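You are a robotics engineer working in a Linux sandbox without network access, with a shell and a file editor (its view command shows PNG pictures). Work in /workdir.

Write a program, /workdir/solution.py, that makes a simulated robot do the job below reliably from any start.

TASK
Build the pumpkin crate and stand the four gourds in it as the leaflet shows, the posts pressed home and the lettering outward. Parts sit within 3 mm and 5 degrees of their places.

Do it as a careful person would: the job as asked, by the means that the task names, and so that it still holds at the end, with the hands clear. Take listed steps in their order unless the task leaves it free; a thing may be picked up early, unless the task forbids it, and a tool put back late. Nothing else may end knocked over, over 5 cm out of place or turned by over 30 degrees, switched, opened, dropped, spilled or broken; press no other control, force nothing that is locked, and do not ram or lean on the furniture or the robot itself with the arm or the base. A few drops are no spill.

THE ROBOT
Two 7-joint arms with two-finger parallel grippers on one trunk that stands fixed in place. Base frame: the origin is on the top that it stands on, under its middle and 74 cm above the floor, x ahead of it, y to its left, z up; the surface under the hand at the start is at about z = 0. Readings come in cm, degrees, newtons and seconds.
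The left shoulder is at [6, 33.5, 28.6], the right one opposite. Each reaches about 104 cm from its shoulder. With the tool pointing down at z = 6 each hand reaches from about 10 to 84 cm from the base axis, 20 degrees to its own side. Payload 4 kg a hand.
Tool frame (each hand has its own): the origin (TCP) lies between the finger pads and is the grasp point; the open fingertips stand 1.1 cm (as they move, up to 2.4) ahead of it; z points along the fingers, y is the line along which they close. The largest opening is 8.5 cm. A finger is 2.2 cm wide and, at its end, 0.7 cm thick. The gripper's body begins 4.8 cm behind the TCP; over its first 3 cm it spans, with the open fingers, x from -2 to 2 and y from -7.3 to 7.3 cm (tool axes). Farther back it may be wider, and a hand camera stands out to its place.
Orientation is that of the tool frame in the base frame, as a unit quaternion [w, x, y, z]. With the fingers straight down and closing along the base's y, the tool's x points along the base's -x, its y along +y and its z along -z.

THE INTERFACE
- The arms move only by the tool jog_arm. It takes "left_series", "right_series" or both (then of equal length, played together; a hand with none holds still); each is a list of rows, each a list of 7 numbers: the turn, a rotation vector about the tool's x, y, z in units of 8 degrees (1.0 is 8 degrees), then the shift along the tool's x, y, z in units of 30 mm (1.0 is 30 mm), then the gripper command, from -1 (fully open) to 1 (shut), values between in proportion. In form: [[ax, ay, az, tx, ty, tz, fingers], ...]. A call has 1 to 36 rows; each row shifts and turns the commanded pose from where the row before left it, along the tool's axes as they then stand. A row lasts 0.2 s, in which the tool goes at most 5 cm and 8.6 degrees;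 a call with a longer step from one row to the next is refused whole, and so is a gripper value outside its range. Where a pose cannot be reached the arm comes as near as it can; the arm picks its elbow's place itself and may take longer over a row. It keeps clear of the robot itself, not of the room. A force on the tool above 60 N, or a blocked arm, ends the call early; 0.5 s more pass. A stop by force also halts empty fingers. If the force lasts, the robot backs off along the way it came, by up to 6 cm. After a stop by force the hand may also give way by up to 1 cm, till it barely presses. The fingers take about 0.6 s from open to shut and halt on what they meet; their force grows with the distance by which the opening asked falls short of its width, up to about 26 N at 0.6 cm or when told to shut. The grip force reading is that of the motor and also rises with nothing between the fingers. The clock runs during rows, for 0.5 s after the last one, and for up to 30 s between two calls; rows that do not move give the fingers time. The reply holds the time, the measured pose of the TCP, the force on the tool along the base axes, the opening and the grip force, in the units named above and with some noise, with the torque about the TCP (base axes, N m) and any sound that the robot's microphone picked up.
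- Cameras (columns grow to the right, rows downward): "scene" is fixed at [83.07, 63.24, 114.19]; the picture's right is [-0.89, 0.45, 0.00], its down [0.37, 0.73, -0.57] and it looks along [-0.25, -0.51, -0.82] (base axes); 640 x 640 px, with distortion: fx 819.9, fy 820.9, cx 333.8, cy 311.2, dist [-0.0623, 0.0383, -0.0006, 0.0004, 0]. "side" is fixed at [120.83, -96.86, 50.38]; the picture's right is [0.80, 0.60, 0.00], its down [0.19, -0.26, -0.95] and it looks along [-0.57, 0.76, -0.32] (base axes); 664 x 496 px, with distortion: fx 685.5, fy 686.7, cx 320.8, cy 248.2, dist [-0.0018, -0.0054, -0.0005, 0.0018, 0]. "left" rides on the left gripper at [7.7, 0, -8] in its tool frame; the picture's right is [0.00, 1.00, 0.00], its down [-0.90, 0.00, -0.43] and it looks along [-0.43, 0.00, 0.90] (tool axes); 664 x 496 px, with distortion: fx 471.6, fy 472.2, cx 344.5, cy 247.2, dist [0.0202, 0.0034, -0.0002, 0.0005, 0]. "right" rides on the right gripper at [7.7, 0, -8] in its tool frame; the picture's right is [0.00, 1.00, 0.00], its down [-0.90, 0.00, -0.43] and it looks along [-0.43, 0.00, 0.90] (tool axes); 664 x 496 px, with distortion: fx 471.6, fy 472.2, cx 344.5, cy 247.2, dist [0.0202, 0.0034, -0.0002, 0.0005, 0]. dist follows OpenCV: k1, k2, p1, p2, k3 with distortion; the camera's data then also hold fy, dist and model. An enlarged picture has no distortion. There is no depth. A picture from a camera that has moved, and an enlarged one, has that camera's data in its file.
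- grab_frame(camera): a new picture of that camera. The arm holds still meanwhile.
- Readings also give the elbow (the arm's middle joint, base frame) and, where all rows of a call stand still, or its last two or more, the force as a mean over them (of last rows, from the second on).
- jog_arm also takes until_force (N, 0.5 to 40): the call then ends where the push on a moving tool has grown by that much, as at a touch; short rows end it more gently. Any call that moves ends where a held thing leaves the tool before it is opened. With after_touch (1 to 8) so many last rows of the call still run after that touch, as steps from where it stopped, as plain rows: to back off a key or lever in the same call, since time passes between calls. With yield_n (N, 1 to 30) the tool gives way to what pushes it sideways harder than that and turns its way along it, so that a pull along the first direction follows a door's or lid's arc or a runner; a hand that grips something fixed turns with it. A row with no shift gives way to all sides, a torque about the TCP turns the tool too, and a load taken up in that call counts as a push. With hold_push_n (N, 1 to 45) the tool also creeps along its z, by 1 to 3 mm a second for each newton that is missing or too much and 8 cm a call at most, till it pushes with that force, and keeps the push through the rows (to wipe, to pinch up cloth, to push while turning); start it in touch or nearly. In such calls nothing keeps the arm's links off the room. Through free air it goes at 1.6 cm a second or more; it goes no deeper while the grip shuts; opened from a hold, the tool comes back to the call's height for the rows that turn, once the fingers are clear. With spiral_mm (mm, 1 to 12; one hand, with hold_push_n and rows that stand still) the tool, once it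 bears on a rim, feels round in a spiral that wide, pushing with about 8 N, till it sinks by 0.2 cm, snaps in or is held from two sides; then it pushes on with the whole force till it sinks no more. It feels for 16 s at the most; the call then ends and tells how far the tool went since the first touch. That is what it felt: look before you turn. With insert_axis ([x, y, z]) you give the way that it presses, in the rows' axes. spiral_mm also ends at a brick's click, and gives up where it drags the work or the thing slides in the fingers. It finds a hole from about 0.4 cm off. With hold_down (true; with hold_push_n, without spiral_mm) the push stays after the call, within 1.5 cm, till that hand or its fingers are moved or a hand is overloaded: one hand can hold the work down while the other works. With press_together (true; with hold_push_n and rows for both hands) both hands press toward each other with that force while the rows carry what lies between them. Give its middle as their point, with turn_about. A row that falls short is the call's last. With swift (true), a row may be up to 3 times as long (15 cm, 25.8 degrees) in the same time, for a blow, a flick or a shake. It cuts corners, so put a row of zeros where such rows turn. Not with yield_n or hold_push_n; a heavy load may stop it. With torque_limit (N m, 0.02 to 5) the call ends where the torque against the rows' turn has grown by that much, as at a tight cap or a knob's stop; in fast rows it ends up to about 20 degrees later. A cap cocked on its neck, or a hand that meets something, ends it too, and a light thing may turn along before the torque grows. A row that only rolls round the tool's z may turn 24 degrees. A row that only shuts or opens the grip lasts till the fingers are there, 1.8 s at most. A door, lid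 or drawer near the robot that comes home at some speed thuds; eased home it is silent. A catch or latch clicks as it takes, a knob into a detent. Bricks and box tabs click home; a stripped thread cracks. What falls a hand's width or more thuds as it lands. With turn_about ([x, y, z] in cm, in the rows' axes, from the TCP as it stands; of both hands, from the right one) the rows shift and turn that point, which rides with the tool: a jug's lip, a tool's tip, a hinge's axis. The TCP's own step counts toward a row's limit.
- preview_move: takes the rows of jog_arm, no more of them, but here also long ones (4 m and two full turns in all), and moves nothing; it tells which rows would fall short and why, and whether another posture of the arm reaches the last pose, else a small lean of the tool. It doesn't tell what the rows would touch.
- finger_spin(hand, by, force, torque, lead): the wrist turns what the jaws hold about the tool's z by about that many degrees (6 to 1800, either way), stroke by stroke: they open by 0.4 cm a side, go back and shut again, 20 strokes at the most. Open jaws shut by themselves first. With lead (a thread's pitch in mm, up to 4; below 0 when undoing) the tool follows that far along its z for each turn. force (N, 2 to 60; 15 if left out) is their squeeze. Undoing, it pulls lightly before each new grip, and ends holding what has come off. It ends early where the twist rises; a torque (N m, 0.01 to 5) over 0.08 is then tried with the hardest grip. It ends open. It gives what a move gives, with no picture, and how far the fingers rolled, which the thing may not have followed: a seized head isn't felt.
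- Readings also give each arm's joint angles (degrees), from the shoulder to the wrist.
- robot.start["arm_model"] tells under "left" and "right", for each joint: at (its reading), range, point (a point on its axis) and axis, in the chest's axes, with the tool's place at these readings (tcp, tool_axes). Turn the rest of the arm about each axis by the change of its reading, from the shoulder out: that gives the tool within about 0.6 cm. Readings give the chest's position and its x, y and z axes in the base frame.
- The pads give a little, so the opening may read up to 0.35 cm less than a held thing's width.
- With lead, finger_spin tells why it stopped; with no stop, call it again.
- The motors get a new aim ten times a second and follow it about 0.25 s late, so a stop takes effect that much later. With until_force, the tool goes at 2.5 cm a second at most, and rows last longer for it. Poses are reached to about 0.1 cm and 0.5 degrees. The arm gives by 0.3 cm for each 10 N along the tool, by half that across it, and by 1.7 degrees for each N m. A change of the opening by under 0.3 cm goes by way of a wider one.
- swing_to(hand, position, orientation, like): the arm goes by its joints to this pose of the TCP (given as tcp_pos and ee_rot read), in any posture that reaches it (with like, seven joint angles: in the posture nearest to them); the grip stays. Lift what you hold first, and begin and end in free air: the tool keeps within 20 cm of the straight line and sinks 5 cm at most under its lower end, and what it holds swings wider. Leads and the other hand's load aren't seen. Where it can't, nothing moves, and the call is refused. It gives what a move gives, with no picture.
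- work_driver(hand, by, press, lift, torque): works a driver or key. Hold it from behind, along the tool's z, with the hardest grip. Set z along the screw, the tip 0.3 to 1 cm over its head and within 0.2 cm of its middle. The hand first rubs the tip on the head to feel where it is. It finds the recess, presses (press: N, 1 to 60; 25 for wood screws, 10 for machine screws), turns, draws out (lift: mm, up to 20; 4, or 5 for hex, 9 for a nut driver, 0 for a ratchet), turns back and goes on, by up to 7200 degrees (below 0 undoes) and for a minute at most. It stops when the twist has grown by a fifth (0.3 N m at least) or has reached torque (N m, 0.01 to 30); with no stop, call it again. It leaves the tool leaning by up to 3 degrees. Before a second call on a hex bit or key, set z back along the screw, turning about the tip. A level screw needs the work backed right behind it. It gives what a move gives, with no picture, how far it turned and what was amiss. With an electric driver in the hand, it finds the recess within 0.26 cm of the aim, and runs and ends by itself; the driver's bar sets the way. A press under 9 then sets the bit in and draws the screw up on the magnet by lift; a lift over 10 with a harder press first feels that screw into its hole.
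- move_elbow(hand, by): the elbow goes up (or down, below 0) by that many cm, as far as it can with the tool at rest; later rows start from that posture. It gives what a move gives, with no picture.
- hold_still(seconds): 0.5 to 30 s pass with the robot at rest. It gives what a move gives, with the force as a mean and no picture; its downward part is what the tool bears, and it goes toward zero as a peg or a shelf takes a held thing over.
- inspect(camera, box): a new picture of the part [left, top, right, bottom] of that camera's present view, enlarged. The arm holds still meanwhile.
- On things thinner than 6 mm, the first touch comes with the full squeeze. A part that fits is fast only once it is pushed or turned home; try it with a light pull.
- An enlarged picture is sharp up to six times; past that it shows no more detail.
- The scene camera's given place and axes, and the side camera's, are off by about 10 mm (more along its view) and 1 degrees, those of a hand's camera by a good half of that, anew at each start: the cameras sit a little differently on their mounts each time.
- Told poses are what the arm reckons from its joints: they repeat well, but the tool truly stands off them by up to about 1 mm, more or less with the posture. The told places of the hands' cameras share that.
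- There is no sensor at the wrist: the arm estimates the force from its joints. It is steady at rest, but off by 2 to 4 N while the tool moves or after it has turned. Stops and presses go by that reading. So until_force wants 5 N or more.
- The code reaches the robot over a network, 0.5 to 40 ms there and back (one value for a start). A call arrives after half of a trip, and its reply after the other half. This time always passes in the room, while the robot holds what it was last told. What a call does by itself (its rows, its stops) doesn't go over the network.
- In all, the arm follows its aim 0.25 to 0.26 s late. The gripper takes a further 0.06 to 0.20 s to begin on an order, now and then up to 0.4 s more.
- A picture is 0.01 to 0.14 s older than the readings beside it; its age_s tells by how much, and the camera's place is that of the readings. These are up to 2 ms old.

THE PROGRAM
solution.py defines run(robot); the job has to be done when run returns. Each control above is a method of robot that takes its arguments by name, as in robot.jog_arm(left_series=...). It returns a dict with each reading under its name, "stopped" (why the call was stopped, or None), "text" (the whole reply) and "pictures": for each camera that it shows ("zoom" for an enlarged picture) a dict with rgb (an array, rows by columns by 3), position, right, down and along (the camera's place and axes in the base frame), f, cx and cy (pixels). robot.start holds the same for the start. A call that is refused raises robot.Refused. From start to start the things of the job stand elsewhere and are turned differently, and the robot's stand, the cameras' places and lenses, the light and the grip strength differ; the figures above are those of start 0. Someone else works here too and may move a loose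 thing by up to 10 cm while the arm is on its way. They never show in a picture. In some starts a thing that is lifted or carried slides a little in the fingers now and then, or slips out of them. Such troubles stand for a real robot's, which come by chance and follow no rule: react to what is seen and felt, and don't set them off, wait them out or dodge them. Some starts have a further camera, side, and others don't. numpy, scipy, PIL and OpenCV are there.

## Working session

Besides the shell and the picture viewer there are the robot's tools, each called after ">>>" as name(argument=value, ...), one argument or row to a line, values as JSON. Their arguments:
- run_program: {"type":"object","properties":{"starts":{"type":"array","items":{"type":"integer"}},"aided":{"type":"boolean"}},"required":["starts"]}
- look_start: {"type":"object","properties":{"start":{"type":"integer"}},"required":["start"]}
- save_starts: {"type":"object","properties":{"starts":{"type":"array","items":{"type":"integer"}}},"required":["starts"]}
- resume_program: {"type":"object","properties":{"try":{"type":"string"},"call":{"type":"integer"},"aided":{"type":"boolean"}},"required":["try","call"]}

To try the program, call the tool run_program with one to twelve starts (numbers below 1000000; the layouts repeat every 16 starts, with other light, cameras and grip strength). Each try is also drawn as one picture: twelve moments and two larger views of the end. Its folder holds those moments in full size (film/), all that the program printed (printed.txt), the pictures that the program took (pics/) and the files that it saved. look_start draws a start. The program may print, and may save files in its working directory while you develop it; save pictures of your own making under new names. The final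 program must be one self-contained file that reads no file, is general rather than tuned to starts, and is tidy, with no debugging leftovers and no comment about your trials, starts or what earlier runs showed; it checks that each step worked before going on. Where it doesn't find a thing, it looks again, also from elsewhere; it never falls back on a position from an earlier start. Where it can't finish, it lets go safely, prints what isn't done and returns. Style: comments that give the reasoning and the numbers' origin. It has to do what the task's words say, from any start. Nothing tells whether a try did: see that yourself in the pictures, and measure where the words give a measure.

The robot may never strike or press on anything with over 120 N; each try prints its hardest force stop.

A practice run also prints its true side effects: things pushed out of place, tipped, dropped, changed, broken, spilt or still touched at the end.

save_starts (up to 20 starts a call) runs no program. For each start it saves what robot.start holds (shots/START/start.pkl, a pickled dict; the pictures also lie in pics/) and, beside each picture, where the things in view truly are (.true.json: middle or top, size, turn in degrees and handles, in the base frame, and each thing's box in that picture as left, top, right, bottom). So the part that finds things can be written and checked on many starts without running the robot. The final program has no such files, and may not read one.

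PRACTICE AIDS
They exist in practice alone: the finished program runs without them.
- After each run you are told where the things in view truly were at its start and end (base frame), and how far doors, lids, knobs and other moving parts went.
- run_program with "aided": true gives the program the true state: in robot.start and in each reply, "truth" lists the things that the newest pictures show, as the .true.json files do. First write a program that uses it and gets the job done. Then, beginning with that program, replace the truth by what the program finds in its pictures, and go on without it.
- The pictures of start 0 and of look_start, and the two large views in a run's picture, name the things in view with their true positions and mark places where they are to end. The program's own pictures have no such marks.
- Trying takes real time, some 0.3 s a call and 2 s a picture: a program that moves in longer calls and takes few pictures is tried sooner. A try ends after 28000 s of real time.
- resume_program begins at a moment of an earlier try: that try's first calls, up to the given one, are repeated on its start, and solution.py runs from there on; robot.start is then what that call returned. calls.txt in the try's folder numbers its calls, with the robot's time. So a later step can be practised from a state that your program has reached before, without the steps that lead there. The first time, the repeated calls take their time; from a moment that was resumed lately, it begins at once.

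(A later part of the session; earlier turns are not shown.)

```bash
cd /workdir; cat src/4_bench.py
```

```text
# ---------------------------------------------------------------- what stands where


class Kind:
    """What the parts of one kind share. Heights count from the part's origin: it reaches
    from -below to top, and the TCP holds it at grasp. mark shows which way is up."""

    def __init__(self, name, shape, length, width, top, grasp, period, mark=None, below=0.0):
        self.name, self.shape, self.mark, self.period = name, shape, mark, period
        self.half, self.width, self.top, self.below, self.grasp = length / 2, width, top, below, grasp
        self.plate = width == THICKNESS
        self.opening = width + 1.9  # wide enough for what the cameras may be off by
        self.middle = np.array([0, 0, top / 2 if self.plate else POST_HEIGHT / 2])
        self.flip = about(self.middle, pose(roll=180))


# The fingertips reach up to 2.4 cm past the TCP. These grasps keep them clear of the
# slat under a lettered one, and the palm clear of a gourd's stem.
POST = Kind("post", post_shape(), POST_WIDTH, POST_WIDTH, POST_HEIGHT, 6.0, 90,
            peg_shape(TENON_WIDTH, -TENON_LENGTH, 0), TENON_LENGTH)
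PANEL = Kind("end panel", plate_shape(10.4, 6), 10.4, THICKNESS, 6, 4.4, 180, handle_shape())
SLAT = Kind("slat", plate_shape(18.4, 3), 18.4, THICKNESS, 3, 3.6, 180)
GOURD = Kind("gourd", GourdShape(), 4.7, 4.7, 8.3, 4.6, 0, peg_shape(0.55, 7.0, 8.2))


class Part:
    def __init__(self, kind, board, home, colour=None):
        self.kind, self.board, self.home, self.colour = kind, board, home, colour
        self.T = None        # where it was last known to be
        self.place = None    # its pose on the crate's floor, once it is in
        self.letters = 0     # on a lettered slat, the sign of y on the lettered face
        self.hand = None     # the arm that carries it
        self.span = None     # the width between that arm's pads
        self.held = None     # its pose in that tool's frame
        self.gripped = self.first_seen = None  # that pose on gripping: as known, as seen

    def __str__(self):
        return f"{self.colour or ''} {self.kind.name}".strip()


class Board:
    def __init__(self, arm, width, thickness):
        self.arm, self.width, self.thickness = arm, width, thickness
        self.shape = board_shape(width, thickness)
        self.T = None


def turned(T, period, toward):
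    """The same pose of a part with this symmetry, its heading nearest to `toward`."""
    turn = wrap(toward - heading(T))
    return T @ pose(yaw=period * round(turn / period) if period else turn)


def upright(T):
    return pose(T[:3, 3], heading(T))


class Bench:
    """Where everything is, and how the hand cameras find that out."""

    def __init__(self, robot):
        self.left, self.right = Arm(robot, "left"), Arm(robot, "right")
        self.floor = None
        self.boards = posts, slats = Board(self.left, 19, 1.8), Board(self.right, 21.5, 1.5)
        # The boards' holes and slots (1 cm deep). Plates are taken from the open side first.
        self.parts = [Part(POST, posts, pose((x, y, 0))) for x in (5.5, 12) for y in (-4.5, 4.5)]
        self.parts += [Part(PANEL, slats, pose((x, 0, -1), 90)) for x in (-7.5, -12.5)]
        self.parts += [Part(SLAT, slats, pose((x, 0, -1), 90)) for x in (12.5, 7.5, 2.5, -2.5)]

    def waiting(self, kind, colour=None):
        return [p for p in self.parts if p.kind is kind and p.colour == colour and p.place is None]

    def placed(self, kind=None):
        return [p for p in self.parts if p.place is not None and kind in (None, p.kind)]

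    def others(self, *but):
        """Shapes and poses of the parts and boards that stand about."""
        things = [(p.kind.shape, p.T) for p in self.parts if p not in but and p.hand is None]
        things += [(b.shape, b.T) for b in self.boards if b not in but]
        return [(shape, T) for shape, T in things if T is not None]

    def surroundings(self, part):
        return self.others(part) + [(floor_shape(()), self.floor), (leaflet_shape(), np.eye(4))]

    def look(self, arm):
        view = arm.look()
        view.in_front += [(p.kind.shape, view.tool @ p.held) for p in self.parts if p.hand is arm]
        return view

    def overviews(self, arm, *places):
        """Pictures straight down from these places of the TCP, as long as more are wanted."""
        for at in places:
            arm.travel(hand_pose(at, 0, 25), 22)
            yield self.look(arm)

    # ------------------------------------------------------------ the crate

    def crate_shape(self):
        posts = self.placed(POST)
        shape = floor_shape([s for s in SOCKETS if all(np.linalg.norm(p.place[:2, 3] - s) > 1 for p in posts)])
        for post in posts:
            shape.add(POST.shape, post.place)
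        return shape

    def set_floor(self, T):
        self.floor = T
        for part in self.placed():
            part.T = T @ part.place

    def fit_crate(self, views, span=0.5, but=None):
        """The crate stands loose, so its place is brought up to date before each use."""
        found = fit(views, self.crate_shape(), self.floor, [span, span, 0, 0, 0, 3 * span], [1, 1, 0, 0, 0, 3],
                    self.others(but, *self.placed(POST)))
        print('   crate', untwist(inv(self.floor) @ found.T)[[0, 1, 5]], round(found.share, 2), found.count, found.error[[0, 1, 5]])  #D
        # In flat light a third of its edges fade; a wrong place explains under 0.4 of them.
        if found.good(0.45, 40):
            self.set_floor(found.T)
        return found.good(0.45, 40)

    def find_crate(self, arm):
        shape = self.crate_shape()
        for view in self.overviews(arm, (48, 14 * arm.sign, 35), (42, 0, 35), (52, 0, 30)):
            T = search_flat(view, shape, FLOOR_TOP, (28, 64, -24, 24), np.arange(0, 180, 2))
            if self.floor is not None:
                T = turned(T, 180, heading(self.floor))
            walls = [(p.kind.shape, T @ p.place) for p in self.placed() if p.kind is not POST]
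            found = fit([view], shape, T, [0.4, 0.4, 0, 0, 0, 2], [1, 1, 1, 1, 1, 3], self.others(*self.placed()) + walls)
            print('   find crate', untwist(found.T), round(found.share, 2), found.count)  #D
            if found.good(0.6, 60):
                return self.set_floor(at_height(upright(found.T), FLOOR_TOP))
        raise Trouble("the crate's floor was not found")

    def calibrate(self, arm):
        """The camera's place on its mount, from five views of the bare floor at different
        heights and headings."""
        shape, free = floor_shape(SOCKETS), [1, 1, 1, 1, 1, 3]
        spots = ((-80, 20, 4, 0), (0, 14, 1, 0), (0, 22, 4, -6), (0, 22, 4, 6), (80, 20, 4, 0))
        for _ in range(3):
            self.find_crate(arm)
            x, y = self.floor[:2, 3]
            views, good = [], []
            for yaw, z, out, aside in spots[::-arm.sign]:
                arm.go(hand_pose(apply(pose((x, y, z), yaw), (out, aside, 0)), yaw))
                view = arm.look()
                yaws = heading(self.floor) + np.arange(-4, 5, 2)
                T = search_flat(view, shape, FLOOR_TOP, (x - 3, x + 3, y - 3, y + 3), yaws)
                found = fit([view], shape, T, [0.4, 0.4, 1.5, 0, 0, 0], free)
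                found = fit([view], shape, found.T, [0.3, 0.3, 0, 0, 0, 2], free)
                views.append(view)
                good += [(view, found.T)] * int(found.good(0.6))
            if len(good) < 4:
                continue
            fix, T, _ = calibrate(*zip(*good), shape)
            for view in views:
                view.camera = view.told @ fix
            fix, T, worst = calibrate(views, [refine([view], shape, T, free).T for view in views], shape)
            print('   cal', untwist(fix), untwist(T), round(worst, 2))  #D
            if worst < 1.0:
                arm.fix = fix
                return self.set_floor(T)
        raise Trouble(f"the {arm.side} hand's camera could not be calibrated")

    # ------------------------------------------------------------ the boards

    def board_views(self, board):
        sign = board.arm.sign
        return self.overviews(board.arm, (50, 29 * sign, 35), (44, 22 * sign, 38), (52, 36 * sign, 35))

    def find_board(self, board, but=None):
        """The rim gives the board's place roughly, as slots and the table's edge run beside
        its ends. The parts in it settle that, and which way round it lies."""
        on_it = [p for p in self.parts if p.board is board and p.place is None and p is not but]
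        shape = copy.deepcopy(board.shape)
        for part in on_it:
            if part.kind is not GOURD:
                shape.add(part.kind.shape, part.home)
        region = (32, 66, *sorted((10 * board.arm.sign, 50 * board.arm.sign)))
        for view in self.board_views(board):
            T = search_flat(view, board.shape, board.thickness, region, np.arange(-90, 90, 2))
            ways = [T, T @ pose(yaw=180)] if board.T is None else [board.T, turned(T, 180, heading(board.T))]
            found = best_of(fit([view], shape, way @ pose((x, 0, 0)), [1.2, 0.5, 0, 0, 0, 2], [2, 1, 0, 0, 0, 3])
                            for way in ways for x in (0, -2.2, 2.2))
            print('   board', untwist(found.T), round(found.share, 2), found.count)  #D
            if found.good(0.6, 80):
                for part in on_it:
                    part.T = found.T @ (inv(board.T) @ part.T if part.kind is GOURD else part.home)
                board.T = found.T
                return
        raise Trouble(f"the board on the {board.arm.side} was not found")

    def painted(self, views, part, T, colour):
        """Whether a plate at T has this colour, all along its upper edge and both faces."""
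        points = apply(T, [(x, 0, z) for x in np.linspace(-0.8, 0.8, 15) * part.kind.half
                           for z in part.kind.top * np.array([0.5, 0.9])])
        tints = [view.sample(view.project(points), view.tint(colour))[
            view.inside(view.project(points)) & ~view.hidden(points, self.others(part))] for view in views]
        return np.concatenate(tints + [[0]]).mean() > 0.4

    def gourds_in(self, view, colour):
        def outside_crate(points):
            return (np.abs(apply(inv(self.floor), points)[..., :2]) > (11.8, 7.8)).any(-1)

        return gourd_spots(view, colour, self.boards[0].thickness, outside_crate)

    def find_gourds(self, board):
        for view in self.board_views(board):
            spots = {colour: self.gourds_in(view, colour) for colour in ("orange", "green")}
            if all(len(found) == 2 for found in spots.values()):
                for colour, spot in ((c, s) for c in spots for s in sorted(spots[c], key=lambda s: -s[0])):
                    self.parts.append(Part(GOURD, board, None, colour))
                    self.parts[-1].T = pose(spot)
                return
        raise Trouble("two orange and two green gourds were not found")

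    def find_teal_slats(self, board):
        slats = self.waiting(SLAT)
        for view in self.board_views(board):
            teal = [slat for slat in slats if self.painted([view], slat, slat.T, "teal")]
            if len(teal) == 2:
                for slat in teal:
                    slat.colour = "teal"
                return
        raise Trouble("two plain and two lettered slats were not found")

    def survey(self):
        self.left.park()
        self.right.park()
        for board, find_colours in zip(self.boards, (self.find_gourds, self.find_teal_slats)):
            self.calibrate(board.arm)
            self.find_board(board)
            find_colours(board)
            board.arm.park()
        print([str(p) for p in self.parts])  #D

    # ------------------------------------------------------------ single parts

    def fit_part(self, part, views, T, span, sigma, shrink=2):
        """A gourd is fitted by its colour's outline, as its ribs would mislead, and upright."""
        if part.kind is GOURD:
            views = [view.silhouette(part.colour, shrink) for view in views]
            span, sigma = [*span[:3], 0, 0, 0], [*sigma[:3], 0, 0, 0]
        found = fit(views, part.kind.shape, T, span, sigma, self.others(part))
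        print('   fit', part.kind.name, untwist(inv(T) @ found.T), round(found.share, 2), found.count)  #D
        return found

    def follow_gourds(self, view, wanted):
        """Gourds stand loose, so each picture of them brings their places up to date."""
        for colour in ("orange", "green"):
            gourds, spots = self.waiting(GOURD, colour), dict(enumerate(self.gourds_in(view, colour)))
            while gourds and spots:
                distance, gourd, k = min(((np.linalg.norm((g.T[:3, 3] - spot)[:2]), g, k)
                                          for g in gourds for k, spot in spots.items()), key=lambda pair: pair[0])
                gourds.remove(gourd)
                spot = spots.pop(k)
                # One that is partly hidden seems up to 2 cm off; none is moved by over 10.
                if (1.0 if gourd is wanted else 2.2) < distance < 13:
                    print('   gourd moved', colour, gourd.T[:2, 3], spot)  #D
                    gourd.T = pose(spot, heading(gourd.T))

    def examine(self, arm, part):
        """Find a standing part exactly. A plate is seen from both sides, since from
        straight above its ends merge with those of its slot."""
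        kind = part.kind
        if kind.plate:
            spots = [hand_pose(apply(part.T, (-3, aside, kind.top + 16)), heading(part.T), 25) for aside in (-8, 8)]
        else:
            spots = [hand_pose(apply(part.T, (0, 0, kind.top + 6)), heading(part.T))]
        views = []
        for spot in spots:
            arm.travel(arm.within_reach(spot), 15)
            views.append(self.look(arm))
        if not kind.plate:
            self.follow_gourds(views[0], part)
        span = 1.2 if kind is GOURD else 0.6
        found = self.fit_part(part, views, part.T, [span, span, 0, 0, 0, 3], [1, 1, 0, 0, 0, 3])
        if not found.good(0.5, 20):
            raise Trouble(f"the {part} is not where it was")
        part.T = found.T
        return views

    def lettering(self, part, T, views):
        """+1 if the pale letters are on the +y face of the slat at T, else -1. Along them
        the red light varies by a factor of 2.5, along the bare paint by 1.2."""
        spread = {1: [], -1: []}
        for view in views:
            facing = unit(apply(inv(T), view.eye))[1]
            side = 1 if facing > 0 else -1
            points = apply(T, [(x, side * THICKNESS / 2, z) for x in np.arange(-7, 7, 0.1) for z in (1.4, 1.7, 2.0)])
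            at = view.project(points)
            seen = view.inside(at) & ~view.hidden(points, self.others(part))
            if abs(facing) > 0.15 and seen.sum() > 100:
                red = np.log(view.sample(at[seen])[:, 0] + 10)
                spread[side].append(np.percentile(red, 90) - np.percentile(red, 20))
        print('   lettering', {k: np.round(v, 2).tolist() for k, v in spread.items()})  #D
        return max(spread, key=lambda side: np.median(spread[side] or [0.5]))

    def watch(self, place):
        """The left hand looks on from one side, where it sees how a plate hangs in the
        right one. It comes from near the crate's long axis: the leaflet (x under 36) and
        the arm's reach rule out the rest."""
        arm, axis = self.left, heading(turned(self.floor, 180, 90))
        target = apply(self.floor, (place[0, 3], 0.5 * place[1, 3], 5.5))
        for lean, aside in ((-30, -40), (-30, -33), (-30, 38), (-22, -35), (-22, 30), (-22, -25), (-15, -20)):
            T = aimed(hand_pose((0, 0, 0), axis + aside, lean), (0, 0, 37), target)
            if 30 < np.linalg.norm(arm.wrist(T)) < REACH - 1 and T[0, 3] > 36 and abs(heading(T)) < 125:
                break
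        print('   watch', lean, aside, T[:3, 3])  #D
        arm.travel(T, 17)

    def observe(self, part, T, drops, angles):
        """The plate's pose as the left hand sees it against the crate. It is thought to be
        at T, but may have slid along its own plane and pivoted by these amounts."""
        shape, others = part.kind.shape, self.others(part)
        view = self.left.look()
        view.in_front.append((finger_shape(self.right.opening), self.right.T))
        crate = fit([view], self.crate_shape(), self.floor, [0.6, 0.6, 0, 0, 0, 2], [0.5, 0.5, 0.3, 0.5, 0.5, 2],
                    self.others(part, *self.placed(POST)) + [(shape, T)])
        print('   seen crate', untwist(inv(self.floor) @ crate.T), round(crate.share, 2), crate.count)  #D
        if not crate.good(0.5, 60):
            raise Trouble("the crate is not where it was")
        view.camera = self.floor @ inv(crate.T) @ view.camera
        # Between the posts its ends are hidden, but there it has no play either.
        play = 1.0 if part.place is None else 0.0
        sigma = [play, 0.03, 1, 0, 8, 0.1]
        found = best_of([refine([view], shape, T, sigma, others),
                         fit([view], shape, T, [0.3 * play, 0, 0.3, 0, 2, 0], sigma, others)])
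        if not found.good(0.8, 40):
            starts = [T @ pose((0, 0, -drop)) @ about((0, 0, part.kind.top - 0.5), pose(pitch=angle))
                      for drop in drops for angle in angles]
            found = best_of([found] + [fit([view], shape, start, [0.6 * play, 0, 0.8, 0, 3.5, 0], sigma, others)
                                       for start in starts])
        print('   seen', part.kind.name, untwist(inv(T) @ found.T), round(found.share, 2), found.count)  #D
        # Standing on the floor, it has no lower edge to show.
        if not (found.good(0.6, 35) if play else found.good(0.35, 20)):
            raise Trouble(f"the {part} was not seen at the crate")
        return found.T

    # ------------------------------------------------------------ a lost part

    def views_around(self, arm, middle):
        """A view of one spot from above and four from around that. The spot shows 4 cm
        above their middles, clear of the fingers."""
        target = np.array([np.clip(middle[0], 42, 62), np.clip(middle[1], -42, 42), 2])
        axis = unit(np.cross(target - arm.shoulder, UP))
        # For a far spot, all of them lean away from the shoulder, which brings the wrist nearer.
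        for away in (0, 5, 10, 15):
            turns = [twist(np.r_[0, 0, 0, away * axis]) @ pose(roll=roll) @ hand_pose((0, 0, 0), 0, lean)
                     for lean, roll in ((19, 0), (3, 19), (35, 19), (35, -19), (3, -19))]
            tools = [aimed(turn, (0, -4, 38), target) for turn in turns]
            if all(arm.in_range(T) for T in tools):
                break
        views = [self.look(arm) for T in tools if arm.get_to(arm.within_reach(T))]
        if len(views) < 3:
            raise Trouble(f"the {arm.side} hand can't get over the spot")
        return views

    def find_gourd(self, part, views, middle, relief):
        others, sigma = self.others(part), [2, 2, 2, 25, 25, 0]
        starts = search_gourd(views, part.colour, middle, others, relief)
        views = [view.silhouette(part.colour, 1) for view in views]
        found = best_of([Fit(part.T)] + [fit(views, GOURD.shape, T, [0.8, 0.8, 0.8, 0, 0, 0], sigma, others) for T in starts])
        return refine(views, GOURD.shape, found.T, sigma, others)

    def find_wooden(self, part, views, likely, relief):
        kind, others = part.kind, self.others(part) + [(floor_shape(()), self.floor)]

        def tried(T, nudges=()):
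            found = fit_fallen(views, kind.shape, T, others, nudges)
            clear = [relief.over(apply(found.T, outline.points)) > 0.2 for outline in found.outlines]
            if not clear or np.concatenate(clear).mean() < 0.6:
                return Fit(T)  # these are the edges of some other thing
            teal = kind is SLAT and self.painted(views, part, found.T, "teal")
            return found if teal == (part.colour == "teal") else Fit(T)

        if kind.plate:
            long_edges = [[(x, THICKNESS / 2, 0) for x in (-kind.half, kind.half)]]
            nudges = [about((0, 0, z), pose(roll=way * 36 / kind.top)) for z in (0, kind.top) for way in (1, -1)]
            nudges += [pose(by) for by in ((0.4, 0, 0), (-0.4, 0, 0), (0, 0, 1), (0, 0, -1))]
        else:
            long_edges = [[(kind.half, y, z) for z in (0, kind.top)] for y in (kind.half, GROOVE_WIDTH / 2)]
            nudges = [pose((0, 0, z)) for z in (0.5, -0.5, 1.1, -1.1)]
        found = best_of(tried(T) for T in likely)
        if not found.good(0.8, 200):
            found = best_of([found] + [tried(T) for T in search_edges(views, kind.shape, long_edges, relief)])
        return tried(found.T, nudges) if found.count else found

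    def right_way_up(self, part, T, views):
        """Of the two poses that the outline allows, the true one. A tenon, stem or hand hole
        tells. A fallen slat still reads about the way it did when it was carried."""
        kind = part.kind

        def evidence(T):
            if kind.mark is not None:
                sigma = [0.2, 0.2, 0.1, 1, 1, 1] if kind is GOURD else [0.02] * 3 + [0.1] * 3
                body = [] if kind.plate else [(kind.shape, T)]
                return refine(views, kind.mark, T, sigma, self.others(part) + body).share
            if part.letters:
                return 0.2 * self.lettering(part, T, views) * part.letters * (T[:3, 0] @ part.T[:3, 0])
            return 0

        print('   evidence', [(round(evidence(T), 2), round(T[2, 2], 2)) for T in (T, T @ kind.flip)])  #D
        # What stands has hardly turned head over heels.
        T = max((T, T @ kind.flip), key=lambda T: evidence(T) + 0.25 * T[2, 2] ** 3)
        if part.letters:
            part.letters = self.lettering(part, T, views)
        return T

    def locate(self, part, place, picked_at):
        """Find the part, however it lies. The search begins where it was last, and goes on
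        over where it came from and all of the table that its hand can get at."""
        arm, kind = part.board.arm, part.kind
        last = apply(part.T, kind.middle)
        spots = [last, picked_at] + [np.array([x, y * arm.sign, 0]) for x in (42, 58) for y in (-12, 10, 32)]
        spots.sort(key=lambda spot: np.linalg.norm((spot - last)[:2]))
        likely = [] if kind is GOURD else [part.T, part.board.T @ part.home, self.floor @ place]
        second_looks = 2
        arm.grip(8.5)
        while spots:
            middle = spots.pop(0)
            spots = [spot for spot in spots if np.linalg.norm((spot - middle)[:2]) > 6]
            views = self.views_around(arm, middle)
            self.fit_crate(views, 1.5, part)
            relief = Relief(self.surroundings(part), 0.3)
            if kind is GOURD:
                found, share, count = self.find_gourd(part, views, middle, relief), 0.4, 60
            else:
                found, share, count = self.find_wooden(part, views, likely, relief), 0.7, 150
            centre = apply(found.T, kind.middle)
            print('   LOCATE', part, middle, 'at', centre, 'tilt', round(slant(found.T[:3, 2])), round(found.share, 2), found.count)  #D
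            # Off to one side, some of the views miss it.
            aside = np.linalg.norm((centre - middle)[:2]) > 8
            if aside and second_looks and found.good(0.85 * share, count / 2):
                spots.insert(0, centre)
                likely.append(found.T)
                second_looks -= 1
            elif found.good(share, count):
                part.T = self.right_way_up(part, found.T, views)
                return arm.park()
        raise Trouble(f"the {part} was not found")
```

```bash
cd /workdir; sed -n 1,300p src/5_job.py
```

```text
# ---------------------------------------------------------------- putting parts in


def fits_in(relief, points, tool):
    """Whether a hand, given by its points, can come to this pose along its fingers."""
    return all(relief.over(apply(backed(tool, back), points)).min() > 0 for back in (0, 2.5, 5, 7.5))


class Assembly(Bench):
    """The leaflet's steps, for parts that stand upright where they are expected."""

    def room(self, part):
        """A function that tells how wide a berth, up to 0.6 cm, the hand gives the things
        around the part, at a pose and with an opening; 0 if it would touch them."""
        reliefs = {margin: Relief(self.surroundings(part), margin) for margin in (0.6, 0.3, 0.1)}
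        points = functools.cache(hand_points)

        def berth(tool, opening):
            return next((margin for margin in reliefs if fits_in(reliefs[margin], points(opening), tool)), 0)

        return berth

    def roomiest(self, part, lean=0.0):
        """The part's pose, turned as far as its symmetry allows to where the fingers have
        most room for the usual grasp, and that room."""
        kind, berth = part.kind, self.room(part)
        turns = {POST: (0, -90, 90), GOURD: (0, -30, 30, -60, 60, -90, 90)}.get(kind, (0,))
        poses = [turned(part.T, kind.period, 0) @ pose(yaw=turn) for turn in turns]
        rooms = [berth(T @ hand_pose((0, 0, kind.grasp), 0, lean), kind.opening) for T in poses]
        print('   room', rooms)  #D
        return poses[np.argmax(rooms)], max(rooms)

    def close_on(self, arm, part, grasp, span):
        arm.grip(0)
        print('   grip', arm.opening, arm.force)  #D
        # The pads give by up to 0.35 cm.
        if abs(arm.opening - span) > 0.45:
            raise Trouble(f"the fingers closed to {arm.opening} cm on the {part}")
        # The pads centre the part between them and square it to themselves.
        d = untwist(inv(arm.T) @ part.T @ grasp)
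        print('   off', d)  #D
        part.held = part.gripped = twist([d[0], 0, d[2], 0, d[4], 0]) @ inv(grasp)
        part.hand, part.span = arm, arm.opening

    def pick(self, arm, part, lean=0.0):
        """The usual grasp, from above."""
        kind = part.kind
        grasp = hand_pose((0, 0, kind.grasp), 0, lean)
        tool = part.T @ grasp
        arm.travel(at_height(tool, max(14.5, tool[2, 3] + 7)), 15)
        arm.go(tool, step=0.5, until_force=12)
        sigma = [0 if kind.plate else 1, 1, 0, 0, 0, 1]
        found = self.fit_part(part, [self.look(arm)], part.T, [0, 0.2, 0, 0, 0, 0], sigma, 5)
        if not found.good(0.3, 10):
            raise Trouble(f"the {part} is not between the fingers")
        if kind is not GOURD:
            part.T = found.T
        self.close_on(arm, part, grasp, kind.width)
        if kind is POST:
            part.first_seen = self.in_hand(part, self.look(arm), part.held, 0.3).T

    def lift(self, arm, height):
        """Gently out of the hole or slot, then on."""
        arm.go(shifted(arm.aim, (0, 0, 2)), step=0.5)
        arm.go(arm.above(arm.aim, height), step=2)

    def in_hand(self, part, view, held, span):
        view = copy.copy(view)
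        view.in_front = view.in_front[:1]
        span = [0.4 * span, 0, span, 0, 3 * span, 0]
        found = self.fit_part(part, [view], view.tool @ held, span, [1, 0.1, 1, 0, 5, 1], 5)
        found.T = inv(view.tool) @ found.T
        return found

    def holds(self, part):
        """Empty fingers close on; a gourd that slides narrows or widens a little."""
        return part.hand is not None and part.hand.opening > 0.6 * part.span

    def check_held(self, part, view):
        """Is the part still in the fingers, and has a post slid in them? It is compared
        with the picture taken on gripping, so that errors of the model cancel."""
        if not self.holds(part):
            raise Trouble(f"the {part} slipped out of the fingers")
        if part.kind is not POST:
            return
        expected = part.held @ inv(part.gripped) @ part.first_seen
        found = self.in_hand(part, view, expected, 0.3)
        if not found.good(0.7, 15):
            found = best_of([found] + [self.in_hand(part, view, expected @ pose((0, 0, z)), 0.8)
                                       for z in (0.6, -0.6, -1.6)])
        if found.good(0.5, 15):
            d = untwist(inv(part.first_seen) @ found.T)
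            print('   slid', d)  #D
            slid = abs(d[0]) > 0.12 or abs(d[2]) > 0.2 or abs(d[4]) > 1.2  # else it's the camera's scatter
            part.held = part.gripped @ twist([d[0], 0, d[2], 0, d[4], 0]) if slid else part.gripped

    def tool_over(self, part, place, height):
        return self.floor @ pose((0, 0, height)) @ place @ inv(part.held)

    def bring(self, part, place, hover):
        """Carry the part to `hover` cm over its place, at 10 cm a second. It leaves its
        board by the side, so as to pass over few other parts."""
        arm, kind, board = part.hand, part.kind, part.board
        # 2 cm over the posts (8.6 cm) or the gourds' stems (10.1 cm), in case it slides.
        height = (10.7 if kind.plate else 12.3) + kind.below + kind.grasp
        self.lift(arm, height)
        now, then = (apply(inv(board.T), T[:3, 3])[1] for T in (arm.aim, self.floor @ place))
        edge = board.width / 2 + 3
        arm.go(shifted(arm.aim, (np.clip(then, min(now, -edge), max(now, edge)) - now) * board.T[:3, 1]), step=2)
        arm.travel(at_height(self.tool_over(part, place, 0), height), height, step=2)
        high = self.look(arm)
        self.check_held(part, high)
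        if not self.fit_crate([high]):
            self.find_crate(arm)
            high = self.look(arm)
        arm.travel(self.tool_over(part, place, hover), height, step=2)
        low = self.look(arm)
        self.check_held(part, low)
        if not self.fit_crate([high, low], 0.2):
            raise Trouble("the crate is not where it was")

    def lower(self, part, place, to, force, step=0.2):
        """Straight down till the part is `to` cm over its place or bears on something;
        returns the height that it has got to."""
        arm = part.hand
        arm.move(shifted(arm.aim, (0, 0, to - self.height(part, place))), step=step, settle=0, until_force=force)
        print('    lower', untwist(inv(self.floor @ place) @ arm.T @ part.held), arm.force, bool(arm.stopped), arm.heard)  #D
        return self.height(part, place)

    def height(self, part, place):
        return (inv(self.floor @ place) @ part.hand.T @ part.held)[2, 3]

    def let_go(self, part, place, opening):
        arm = part.hand
        arm.grip(opening)
        part.hand, part.place, part.T = None, place, self.floor @ place
        arm.go(at_height(arm.aim, 17.5), step=2)

    def press(self, arm, T, depth, force, lean=0.0):
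        """Press down at T with the shut fingertips, by that depth at most."""
        tips = backed(T @ hand_pose((0, 0, 0), 0, lean), finger_reach(0))
        arm.grip(0)
        arm.travel(shifted(tips, (0, 0, 1)), 17.5)
        arm.move(shifted(tips, (0, 0, -depth)), step=0.2, settle=0, until_force=force)
        print('    pressed', arm.T[2, 3] - tips[2, 3], arm.force, arm.heard)  #D
        arm.go(at_height(arm.aim, 17.5), step=2)

    # ------------------------------------------------------------ posts

    def lean_at(self, place):
        """At a far socket the hand leans, which brings the wrist nearer."""
        leans = (0, 10, 20, 30)
        tools = (self.floor @ place @ hand_pose((0, 0, POST.grasp), 0, lean) for lean in leans)
        return next((lean for lean, T in zip(leans, tools) if self.left.ceiling(T) > 20.5), leans[-1])

    def set_post(self, part, place):
        arm, lean = self.left, self.lean_at(place)
        print('POST', place[:2, 3], lean)  #D
        part.T = turned(part.T, 90, 0)
        arm.grip(POST.opening)
        self.examine(arm, part)
        part.T, _ = self.roomiest(part, lean)
        self.pick(arm, part, lean)
        self.bring(part, place, TENON_LENGTH + 1.8)
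        for _ in range(4):
            # The tenon's chamfer makes up for about 0.1 cm.
            arm.align(self.tool_over(part, place, TENON_LENGTH + 1.0), [apply(part.held, (0, 0, -TENON_LENGTH))], 0.06)
            # It snaps home at 3 to 6 N; over 12 N the post would slide in the fingers.
            self.lower(part, place, -0.8, 12)
            snapped = "snap" in arm.heard
            if not snapped:
                print('   NO SNAP')  #D
                self.check_held(part, self.look(arm))
            if snapped or self.height(part, place) < 0.7:
                self.let_go(part, place, POST.opening)
                return self.seat_post(part, snapped)
            arm.go(shifted(arm.aim, (0, 0, 2)), step=1)
            view = self.look(arm)
            self.check_held(part, view)
            self.fit_crate([view])
        raise Trouble("the post would not go into its socket")

    def seat_post(self, part, snapped=False):
        """Press the post home unless it was heard to snap in, and see that it stands there."""
        arm = self.left
        if not snapped:
            top = part.T @ pose((0, 0, POST_HEIGHT + TENON_LENGTH))
            self.press(arm, top, TENON_LENGTH + 1.2, 25, self.lean_at(part.place))
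            arm.grip(POST.opening)
        found = self.fit_part(part, [self.look(arm)], part.T, [0.3, 0.3, 1.0, 0, 0, 0], [1, 1, 1, 3, 3, 3])
        d = untwist(inv(part.T) @ found.T)
        if not found.good(0.5, 40) or max(np.linalg.norm(d[:2]), d[2]) > 0.3 or np.linalg.norm(d[3:]) > 4:
            raise Trouble("the post is not home")

    # ------------------------------------------------------------ walls

    def fetch_wall(self, part, place):
        arm = self.right
        print('WALL', part, place[:3, 3])  #D
        arm.grip(part.kind.opening)
        part.T, part.letters = turned(part.T, 180, -90), 0
        views = self.examine(arm, part)
        if part.colour:
            outward = -np.sign(inv(place)[1, 3])
            if self.lettering(part, part.T, views) != outward:
                part.T = part.T @ pose(yaw=180)
                if self.lettering(part, part.T, self.examine(arm, part)) != outward:
                    raise Trouble("the slat's lettering was not made out")
            part.letters = outward
        self.watch(place)
        self.pick(arm, part)

    def see_held(self, part, angles):
        """Where the plate in the right hand is. Edges behind it can put the picture off by
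        0.2 cm or 1.5 degrees, so a change that small is believed only in part."""
        T = self.observe(part, self.right.T @ part.held, (-0.3, 1.2), angles)
        d = untwist(inv(self.right.T @ part.held) @ T)
        slid = max(abs(d[0]), abs(d[2])) > 0.25 or abs(d[4]) > 2
        part.held = part.held @ twist(d * [1, 0, 1, 0, 1, 0] * (1.0 if slid else 0.4))
        print('   in hand', untwist(inv(part.gripped) @ part.held))  #D
        return T

    def thread(self, part, place):
        """Lengthwise a plate has only 0.05 cm of play in the grooves. So one end goes in
        first, 0.22 cm short of its groove's back and 0.9 cm lower than the other; it is
        pushed against that back, and then the other end follows. Returns whether both are in."""
        arm, half, top = self.right, part.kind.half, POST_HEIGHT - place[2, 3]

        def at(x, z, rise=0.0):
            plate = pose((x, 0, top + z)) @ about((-half, 0, 0), pose(pitch=-np.degrees(rise / half / 2)))
            return self.floor @ place @ plate @ inv(part.held)

        arm.go(at(0.22, 0.5, 0.9))
        self.fit_crate([self.look(arm)], 0.2)
        self.see_held(part, range(-12, 13, 6))
        arm.align(at(0.22, 0.5, 0.9), apply(part.held, [(half, 0, 0), (-half, 0, 0)]), 0.04)
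        arm.move(at(0.22, -0.5, 0.9), at(-0.08, -0.5, 0.9), step=0.15, settle=2)
        arm.move(at(-0.1, -0.5, 0.6), at(-0.1, -0.5, 0.3), at(-0.1, -0.5), step=0.2, settle=2)
        self.fit_crate([self.look(arm)], 0.3)
        T = self.see_held(part, (-6, 0, 6))
        ends = apply(inv(self.floor @ place) @ T, [(-half, 0, 0), (half, 0, 0)])[:, 2] - top
        print('    seen ends', ends, arm.force)  #D
        if ends.max() < -0.2:
            arm.move(at(0, ends.mean() - 0.4), step=0.2, settle=0, until_force=12)
            return True
        print('   BLOCKED')  #D
        # A plate that hangs askew wedges between the posts: level it, then draw it out.
        arm.move(at(0, ends.max()), at(0, 1.5), step=0.3)
        return False

    def set_wall(self, part, place):
        self.fetch_wall(part, place)
        self.bring(part, place, POST_HEIGHT - place[2, 3] + 3)
        for _ in range(4):
            self.see_held(part, range(-36, 37, 6))
            if self.thread(part, place):
                break
        else:
            raise Trouble(f"the {part} would not go into its grooves")
        height = self.lower(part, place, 0.8, 8, 0.5)
        if not self.right.stopped:
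            height = self.lower(part, place, -1.0, 8)
        self.let_go(part, place, part.kind.opening)
        self.seat_wall(part, height)

    def seat_wall(self, part, height=POST_HEIGHT):
        """See that a plate, let go at that height, is all the way down; else press its higher end."""
        kind = part.kind
        for _ in range(3):
            T = self.observe(part, part.T, -np.arange(0, max(height, 0) + 1, 1.2), (0,))
            ends = apply(inv(part.T) @ T, [(-kind.half, 0, 0), (kind.half, 0, 0)])[:, 2]
            print('    seated', ends)  #D
            if ends.max() < 0.22:
                return
            spot = pose((0.4 * kind.half * np.sign(ends[1] - ends[0]), 0, kind.top + ends.max()))
            self.press(self.right, part.T @ spot, ends.max() + 0.8, 14)
        raise Trouble(f"the {part} is stuck {ends.max():.1f} cm over its place")

    # ------------------------------------------------------------ gourds

    def set_gourd(self, part, place):
        arm = self.left
        print('GOURD', part, place[:2, 3])  #D
        part.T = turned(part.T, 0, 0)
        arm.grip(GOURD.opening)
        self.examine(arm, part)
        part.T, _ = self.roomiest(part)
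        self.pick(arm, part)
        self.bring(part, place, 9.5)
        arm.align(self.tool_over(part, place, 8.5), [part.held[:3, 3]], 0.06)
        self.lower(part, place, 2.0, 8, 0.5)
        self.lower(part, place, -1.5, 6, 0.15)
        # The crate's wall is 2.8 cm from the seat, so the fingers open only a little.
        self.let_go(part, place, part.span + 0.9)
        if not self.gourd_seated(part, [self.look(arm)]):
            raise Trouble(f"the {part} does not stand in its seat")

    def gourd_seated(self, part, views):
```

```bash
cd /workdir; sed -n 301,600p src/5_job.py; cat case.py t14.py t15.py ed.py lg.sh
```

```text
        found = self.fit_part(part, views, part.T, [0.4, 0.4, 0, 0, 0, 0], [1, 1, 0, 0, 0, 0])
        return found.good(0.35, 15) and gap(found.T, part.T)[0] < 0.3


# ---------------------------------------------------------------- when a step fails


EDGE_DEPTH = 0.9  # enough for the flat of the pads, behind their rounded tips


def levelled(tool):
    """The fit of a lying part is good to about 3 degrees, so a smaller slope from one
    finger to the other is taken for none: both tips then reach what it lies on."""
    slope = 90 - slant(tool[:3, 1])
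    return tool @ pose(roll=slope) if abs(slope) < 5 else tool


def grasps(kind):
    """Ways to hold a part that lies anyhow: the tool's pose in the part's frame, the width
    between the pads, and a cost for how far the way is from the usual, firm one."""
    if not kind.plate:
        leans = [lean * way for lean in (0, 20, 40, 55, 70, 85, 100) for way in (1, -1)][1:]
        lows = (0, 2) if kind is POST else (0,)
        for yaw, lean, low, back in itertools.product(range(0, 360, kind.period or 30), leans, lows, (0, 0.7, 1.4)):
            # From the side it is held nearer its middle, where its weight doesn't twist it.
            z = kind.grasp * (1 - 0.25 * abs(np.sin(np.radians(lean)))) - low
            yield backed(hand_pose((0, 0, z), yaw, lean), back), kind.width, (lean / 60) ** 2 + (low + back) / 3
        return
    for x, yaw in itertools.product((0, 2, -2, 3.8, -3.8, 6, -6, 7.8, -7.8), (0, 180)):
        if abs(x) > kind.half - 1.2:
            continue
        for lean in (0, 15, -15, 30, -30):
            grasp, cost = hand_pose((x, 0, kind.grasp), yaw, lean), abs(x) / 4 + (lean / 45) ** 2
            yield grasp, THICKNESS, cost
            yield kind.flip @ grasp, THICKNESS, cost + 2
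        # One that lies flat offers only its long edges; the tips go this far past its middle.
        for face, depth in itertools.product((90, -90), (EDGE_DEPTH, 0.05)):
            tips = hand_pose((0, 0, finger_reach(kind.top) - depth), yaw)
            yield pose((x, 0, kind.top / 2), roll=face) @ tips, kind.top, abs(x) / 4 + 2 - depth


class Job(Assembly):
    """Does the steps in order. After a failed one it finds the part again, stands it up
    if need be, and repeats the step."""

    def __init__(self, robot):
        super().__init__(robot)
        self.current = self.parts[0]

    def stands(self, arm, part, held, berth):
        """Poses of the tool, best first, that stand the part on a free spot: a plate beside a
        slot, anything else on the table 5 cm left of its board, where a level hand has room."""
        kind, board = part.kind, part.board
        if kind.plate:
            xs = [slot + way for slot in np.arange(-12.5, 13, 5) for way in (1.4, -1.4)]
            spots = [pose((x, 0, 0), 90) for x in sorted(xs, key=lambda x: abs(x - part.home[0, 3]))[:4]]
        else:
            side = np.sign(board.T[1, 1]) * (board.width / 2 + 5)
            spots = [pose((x, side, kind.below - board.thickness)) for x in (0, 7, -7)]
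        found = []
        for (rank, spot), yaw in itertools.product(enumerate(spots), range(0, 360, 180 if kind.plate else 15)):
            tool = board.T @ spot @ pose(yaw=yaw) @ inv(held)
            # A tilted left hand does best pointing to the right, as its elbow bends that way.
            cost = rank / 4 + abs(arm.angles(tool)[0]) / 360 - 4 * (tool[:2, 2] @ (0.25, -1)) * (not kind.plate)
            if slant(-tool[:3, 2]) < 90 and arm.in_range(tool) and arm.in_range(at_height(tool, SWING_HEIGHT)):
                found.append((cost, tool))
        return (tool for _, tool in sorted(found, key=lambda pair: pair[0]) if berth(tool, kind.opening) >= 0.3)

    def set_aside(self, part):
        """Stand the held part on a free spot. If the grasp doesn't allow that, lay it down
        beside the board, from where it can be grasped better."""
        arm = part.hand
        arm.move(shifted(arm.aim, (0, 0, 2)), step=0.5)
        arm.move(arm.above(arm.aim, SWING_HEIGHT), step=2)
        arm.aim = arm.T
        board = self.boards[arm is self.right]
        open_table = hand_pose(board.T[:3, 3] + (0, arm.sign * (board.width / 2 + 7), 1.8))
        stands = self.stands(arm, part, part.held, self.room(part)) if board is part.board else ()
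        for tool in [*itertools.islice(stands, 3), open_table]:
            if arm.get_to(arm.above(tool, SWING_HEIGHT)) and arm.reaches(tool):
                break
        else:
            raise Trouble(f"there is no place to put the {part} down")
        if arm.move(shifted(tool, (0, 0, 2)), step=0.5, settle=0, until_force=8):
            arm.move(shifted(tool, (0, 0, -0.7)), step=0.15, settle=0, until_force=6)
        print('   ASIDE', (arm.T @ part.held)[:3, 3], round(slant((arm.T @ part.held)[:3, 2]), 1), arm.T[2, 3] - tool[2, 3], arm.opening, arm.force)  #D
        self.release(arm, part)

    def release(self, arm, part):
        """Open the fingers and draw them back."""
        if part.hand is arm:
            part.hand, part.T = None, arm.T @ part.held
        arm.grip(min(max(arm.opening + 1.4, part.kind.opening), 8.5))
        if arm.aim[2, 3] < SWING_HEIGHT + 2:
            arm.move(backed(arm.aim, 7), step=1)
            arm.aim = arm.T

    def take(self, part):
        """Grasp a part that lies anyhow, by the best way that has room."""
        arm, kind, berth = part.board.arm, part.kind, self.room(part)
        ways = []
        for grasp, span, cost in grasps(kind):
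            tool = levelled(part.T @ grasp)
            tilt = slant(-tool[:3, 2])
            if tilt < 50 and arm.in_range(tool) and arm.in_range(at_height(backed(tool, 7), 20)):
                room = berth(tool, span + 1.6)
                if room:
                    laid_down = not kind.plate and next(self.stands(arm, part, inv(grasp), berth), None) is None
                    awkward = (abs(arm.angles(tool)[0] + 35 * arm.sign) / 180) ** 2
                    ways.append((cost + (tilt / 30) ** 2 + awkward - 3 * room + 4 * laid_down, grasp, span))
        print('   ways', len(ways))  #D
        for _, grasp, span in sorted(ways, key=lambda way: way[0])[:6]:
            tool = levelled(part.T @ grasp)
            print('   TAKE', round(_, 2), grasp[:3, 3], 'lean', round(slant(-grasp[:3, 2])), span, 'tool', tool[:3, 3], arm.angles(tool), berth(tool, span + 1.6))  #D
            if arm.get_to(arm.above(backed(tool, 7), SWING_HEIGHT)) and arm.reaches(backed(tool, 7), tool):
                break
        else:
            raise Trouble(f"the {part} lies where the fingers can't get at it")
        arm.grip(span + 1.6)
        arm.go(backed(tool, 7), step=0.5, until_force=10)
        arm.align(backed(tool, 2.5), [(0, 0, 0), (0, 0, 5)], 0.1)
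        # By its edges, a plate is gripped as deep as what it lies on lets the tips go.
        further = EDGE_DEPTH - finger_reach(span) + abs(grasp[1, 3]) if span == kind.top else 0
        if not arm.move(backed(tool, -further), step=0.15, until_force=6):
            arm.move(backed(arm.aim, 0.1))  # they come forward as they close
        print('   at', untwist(inv(tool) @ arm.T), arm.force, arm.stopped)  #D
        if apply(inv(tool), arm.T[:3, 3])[2] < -0.5:
            raise Trouble(f"the fingers met something on the way to the {part}")
        self.close_on(arm, part, grasp, span)

    def turn_up(self, part):
        """A plate held by its edges, or upside down, can't be stood up by that hand. The left
        one takes it by an end, rolls it upright, and gives it back."""
        kind, left, right = part.kind, self.left, self.right
        grasp = inv(part.held)
        # The free end is the farther one, or else the one away from the right hand's camera.
        end = -np.sign(grasp[0, 3] + grasp[0, 0])
        by_end = pose((end * (kind.half - 0.3), 0, kind.top / 2), 90 + 90 * end) @ pose(pitch=90)
        # Over the crate, pointing right and a little ahead; with its camera down the
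        # wrist is in the middle of its range, and can roll 160 degrees either way.
        rolled = hand_pose((52, -2, 24), 110, -90)
        approach = inv(by_end)[:3, :3] @ grasp[:3, 2]
        roll = np.clip(-np.degrees(np.arctan2(approach[1], approach[0])), -160, 160)
        first = rolled @ pose(yaw=roll)
        self.lift(right, SWING_HEIGHT)
        left.grip(3.0)
        offer = first @ inv(by_end) @ grasp
        print('   TURN', end, roll, offer[:3, 3], right.angles(offer))  #D
        if not (left.swing(backed(first, 9)) and right.swing(backed(offer, 6))):
            raise Trouble(f"the hands can't meet to turn the {part} over")
        right.go(offer, step=2)
        if not self.holds(part):
            raise Trouble(f"the {part} slipped out of the fingers")
        part.T = right.T @ part.held
        left.go(backed(part.T @ by_end, 4), step=2)
        left.align(backed(part.T @ by_end, 4), [(0, 0, 0)], 0.1)
        left.go(part.T @ by_end, step=0.5, until_force=8)
        self.close_on(left, part, by_end, THICKNESS)
        self.release(right, part)
        left.go(*(rolled @ pose(yaw=angle) for angle in np.linspace(roll, 0, 21)[1:]))
        part.T = left.T @ part.held
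        # With its camera away from the left hand.
        if part.T[1, 0] > 0:
            part.T, part.held, part.letters = part.T @ pose(yaw=180), part.held @ pose(yaw=180), -part.letters
        right.grip(kind.opening)
        self.pick(right, part)
        self.release(left, part)

    def empty_hands(self, part):
        """Both hands let go safely and get out of the way; the one with the part goes last."""
        for arm in sorted((self.left, self.right), key=lambda arm: arm is part.hand):
            arm.aim = arm.T
            arm.play(arm.still(4), arm.aim)
            if arm is part.hand and self.holds(part):
                self.set_aside(part)
            else:
                self.release(arm, part)
            arm.park()

    def has_entered(self, part, place):
        """Whether the part is in its grooves, socket or seat, if not yet all the way down."""
        kind, T = part.kind, inv(self.floor @ place) @ part.T
        if kind.plate:
            # Its lean is seen badly there, but nowhere else can both ends be inside the posts.
            ends = apply(T, [[(x, 0, z) for z in np.linspace(0, kind.top, 7)] for x in (-kind.half, kind.half)])
            inside = np.hypot(np.abs(ends[..., 0]) - kind.half, ends[..., 1]) < 0.8
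            return (inside & (ends[..., 2] < POST_HEIGHT - place[2, 3] - 0.5)).any(1).all()
        off = apply(T, kind.middle) - kind.middle
        lean, depth = (4, TENON_LENGTH - 0.15) if kind is POST else (15, SEAT_DEPTH - 0.15)
        return slant(T[:3, 2]) < lean and np.linalg.norm(off[:2]) < 0.4 and off[2] < depth

    def ready(self, part):
        """Whether the part stands so that its step can begin as usual. A gourd's tilt is seen
        only roughly, and for a plate the left hand needs the room left of the crate."""
        kind, arm = part.kind, part.board.arm
        if slant(part.T[:3, 2]) > (12 if kind is GOURD else 3):
            return False
        lying, part.T = part.T, upright(part.T @ pose(kind.middle)) @ pose(-kind.middle)
        T, room = self.roomiest(part)
        if room >= 0.3 and arm.ceiling(T @ hand_pose((0, 0, 0))) > 20 and not (kind.plate and T[1, 3] > self.floor[1, 3] - 8):
            return True
        part.T = lying
        return False

    def recover(self, part, place):
        """Returns True if the part turns out to be in its place, and False once it is ready
        to be fetched again."""
        kind, picked_at, part.place = part.kind, part.T[:3, 3], None
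        self.empty_hands(part)
        self.find_board(part.board, part)
        for _ in range(3):
            self.locate(part, place, picked_at)
            if self.has_entered(part, place):
                part.place, part.T = place, self.floor @ place
                return True
            if self.ready(part):
                return False
            self.take(part)
            if kind.plate and slant(-inv(part.held)[:3, 2]) > 45:
                self.turn_up(part)
            self.set_aside(part)
            self.empty_hands(part)
        raise Trouble(f"the {part} could not be stood up")

    def seat(self, part):
        """Finish a part that has fallen into its place."""
        if part.kind is POST:
            self.seat_post(part)
        elif part.kind.plate:
            self.right.park()
            self.watch(part.place)
            self.seat_wall(part)
        else:
            self.left.travel(part.T @ hand_pose((0, 0, 16)), 18)
            if not self.gourd_seated(part, [self.look(self.left)]):
                raise Trouble(f"the {part} does not stand in its seat")

    def install(self, part, place, disturbed=False):
        put_in = {POST: self.set_post, GOURD: self.set_gourd}.get(part.kind, self.set_wall)
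        self.current = part
        for attempt in range(disturbed, 7):
            try:
                if attempt and self.recover(part, place):
                    return self.seat(part)
                return put_in(part, place)
            except Trouble as trouble:
                print(f"Setback: {trouble}")
        raise Trouble(f"the {part} could not be put in")

    def place_at(self, at, yaw):
        """A place on the floor, turned so that a hand's camera looks from the far right: there
        it is clear of the leaflet and out of the watching hand's view."""
        return inv(self.floor) @ turned(self.floor @ pose(at, yaw), 180, -35)

    def build(self):
        self.survey()
        for socket in sorted(SOCKETS):
            self.install(self.waiting(POST)[0], self.place_at((*socket, 0), 90))
        u, v = SOCKETS[0]
        self.watch(pose((u, 0, 0)))
        for way in (1, -1):
            self.install(self.waiting(PANEL)[0], self.place_at((way * u, 0, 0), 90))
        for (colour, z), way in itertools.product(((None, 0), ("teal", SLAT.top)), (1, -1)):
            self.install(self.waiting(SLAT, colour)[0], self.place_at((0, way * v, z), 0))
        self.right.park()
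        # The leaflet's view from above: green at top right and bottom left, orange between.
        for u, v in sorted(SEATS):
            gourd = self.waiting(GOURD, "green" if u * v > 0 else "orange")[0]
            self.install(gourd, self.place_at((u, v, -SEAT_DEPTH), 90))
        # A later gourd may have knocked an earlier one.
        for gourd in self.placed(GOURD):
            self.left.travel(gourd.T @ hand_pose((0, 0, 16)), 18)
            if not self.gourd_seated(gourd, [self.look(self.left)]):
                self.install(gourd, gourd.place, disturbed=True)
        self.left.park()


def run(robot):
    job = Job(robot)
    try:
        job.build()
        print("Done: the crate is built and the gourds stand in it.")
    except (Trouble, robot.Refused) as trouble:
        job.current.place = None
        missing = [str(part) for part in job.parts if part.place is None]
        print(f"Not done: {trouble}. Not in place: {', '.join(missing)}.")
        try:
            job.empty_hands(job.current)
        except (Trouble, robot.Refused) as trouble:
            print(f"The hands could not be cleared: {trouble}")
# offline search cases dumped by replay.py / dev hook
from lab import *
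import time,sys,functools
builtins_print=print
K={k.name:k for k in (POST,PANEL,SLAT,GOURD)}
_load=functools.cache(load)
def case(f):
    d=pickle.load(open(f,'rb'));d.setdefault('tag',f.split('/')[-2].replace('_start','_'));g=_load(d['tag']);vs=[g(n) for n in d['ns']]
    for v,c in zip(vs,d['cams']): v.camera=c
    b=Job.__new__(Job);b.floor=d['floor'];b.boards=Board(None,19,1.8),Board(None,21.5,1.5)
    for bo,T in zip(b.boards,d['boards']): bo.T=T
    b.parts=[]
    for n,c,T,pl,le in d['parts']:
        p=Part(K[n],b.boards[K[n].plate],None,c);p.T,p.place,p.letters=T,pl,le;b.parts.append(p)
    return d,b,b.parts[d['k']],vs
from case import *
print=lambda *a:None
T=hand_pose((50,0,5),30,10)@pose(roll=3);builtins.print(T[2,1],levelled(T)[2,1])
for f in sys.argv[1:]:
    d,b,part,vs=case(f);kind=part.kind;rel=Relief(b.surroundings(part),.3);t=time.time()
    r=getattr(b,d['fn'])(part,vs,d['x'],rel);o=d['found']
    builtins.print(f,part,apply(r.T,kind.middle),round(slant(r.T[:3,2])),round(r.share,2),r.count,'was',apply(o[0],kind.middle),round(slant(o[0][:3,2])),round(o[1],2),o[2],round(time.time()-t))
from case import *
f=sys.argv[1]
d,b,part,vs=case(f);kind=part.kind;rel=Relief(b.surroundings(part),.3);oth=b.others(part)+[(floor_shape(()),b.floor)]
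tr=[t for t in vs[0].truth if kind.name in t['name']];builtins.print(tr)
maps=[EdgeMap(v) for v in vs];lifted=[lift_edges(o,maps) for o in maps];ims=[]
for own,(numbers,lines,support) in zip(maps,lifted):
    known=(rel.over(along_lines(lines))<.3).mean(1)>.7
    im=cv2.resize((255*(own.view.rgb[...,::-1]/255)**.7).astype(np.uint8),None,fx=2,fy=2)
    for k,e in enumerate(own.ends):
        j=np.flatnonzero(numbers==k);c=(128,128,128)
        if len(j): c=(255,0,0) if known[j[0]] else (0,255,0) if support[j[0]]>.8 else (0,0,255)
        cv2.line(im,tuple((e[0]*2).astype(int)),tuple((e[1]*2).astype(int)),c,1)
    c=(own.view.project(np.array(eval(sys.argv[2]),float))*2).astype(int);ims.append(im[max(c[1]-170,0):c[1]+170,max(c[0]-230,0):c[0]+230])
    for l,s,k in zip(lines,support,known):
        if np.linalg.norm(l.mean(0)-eval(sys.argv[2]))<7 and s>.8 and not k: builtins.print(l[0],l[1],round(s,2))
sheet.sheet(ims,'v/t.png',3,1)
def sub(f,a,b):
    f='/workdir/src/'+{1:'1_vision',2:'2_search',3:'3_arm',4:'4_bench',5:'5_job'}[f]+'.py'
    s=open(f).read(); assert s.count(a)==1,(f,a[:60],s.count(a)); open(f,'w').write(s.replace(a,b))
def between(f,a,b,new):
    f='/workdir/src/'+{1:'1_vision',2:'2_search',3:'3_arm',4:'4_bench',5:'5_job'}[f]+'.py'
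    s=open(f).read(); assert s.count(a)==1,(a,s.count(a)); i=s.index(a); j=s.index(b,i); open(f,'w').write(s[:i]+new+s[j:])
#!/bin/sh
# lg.sh tag pattern lines : the log from the first line that matches
sed 's/np.float64(\([^)]*\))/\1/g' runs/$(echo $1 | sed s/_/_start/)/log.txt | awk "/$2/{f=1} f" | grep -v -e 'slid' -e 'swing' -e ' crate \[' -e lettering -e ' board ' -e ' off ' -e align | cut -c1-190 | head -$3
```

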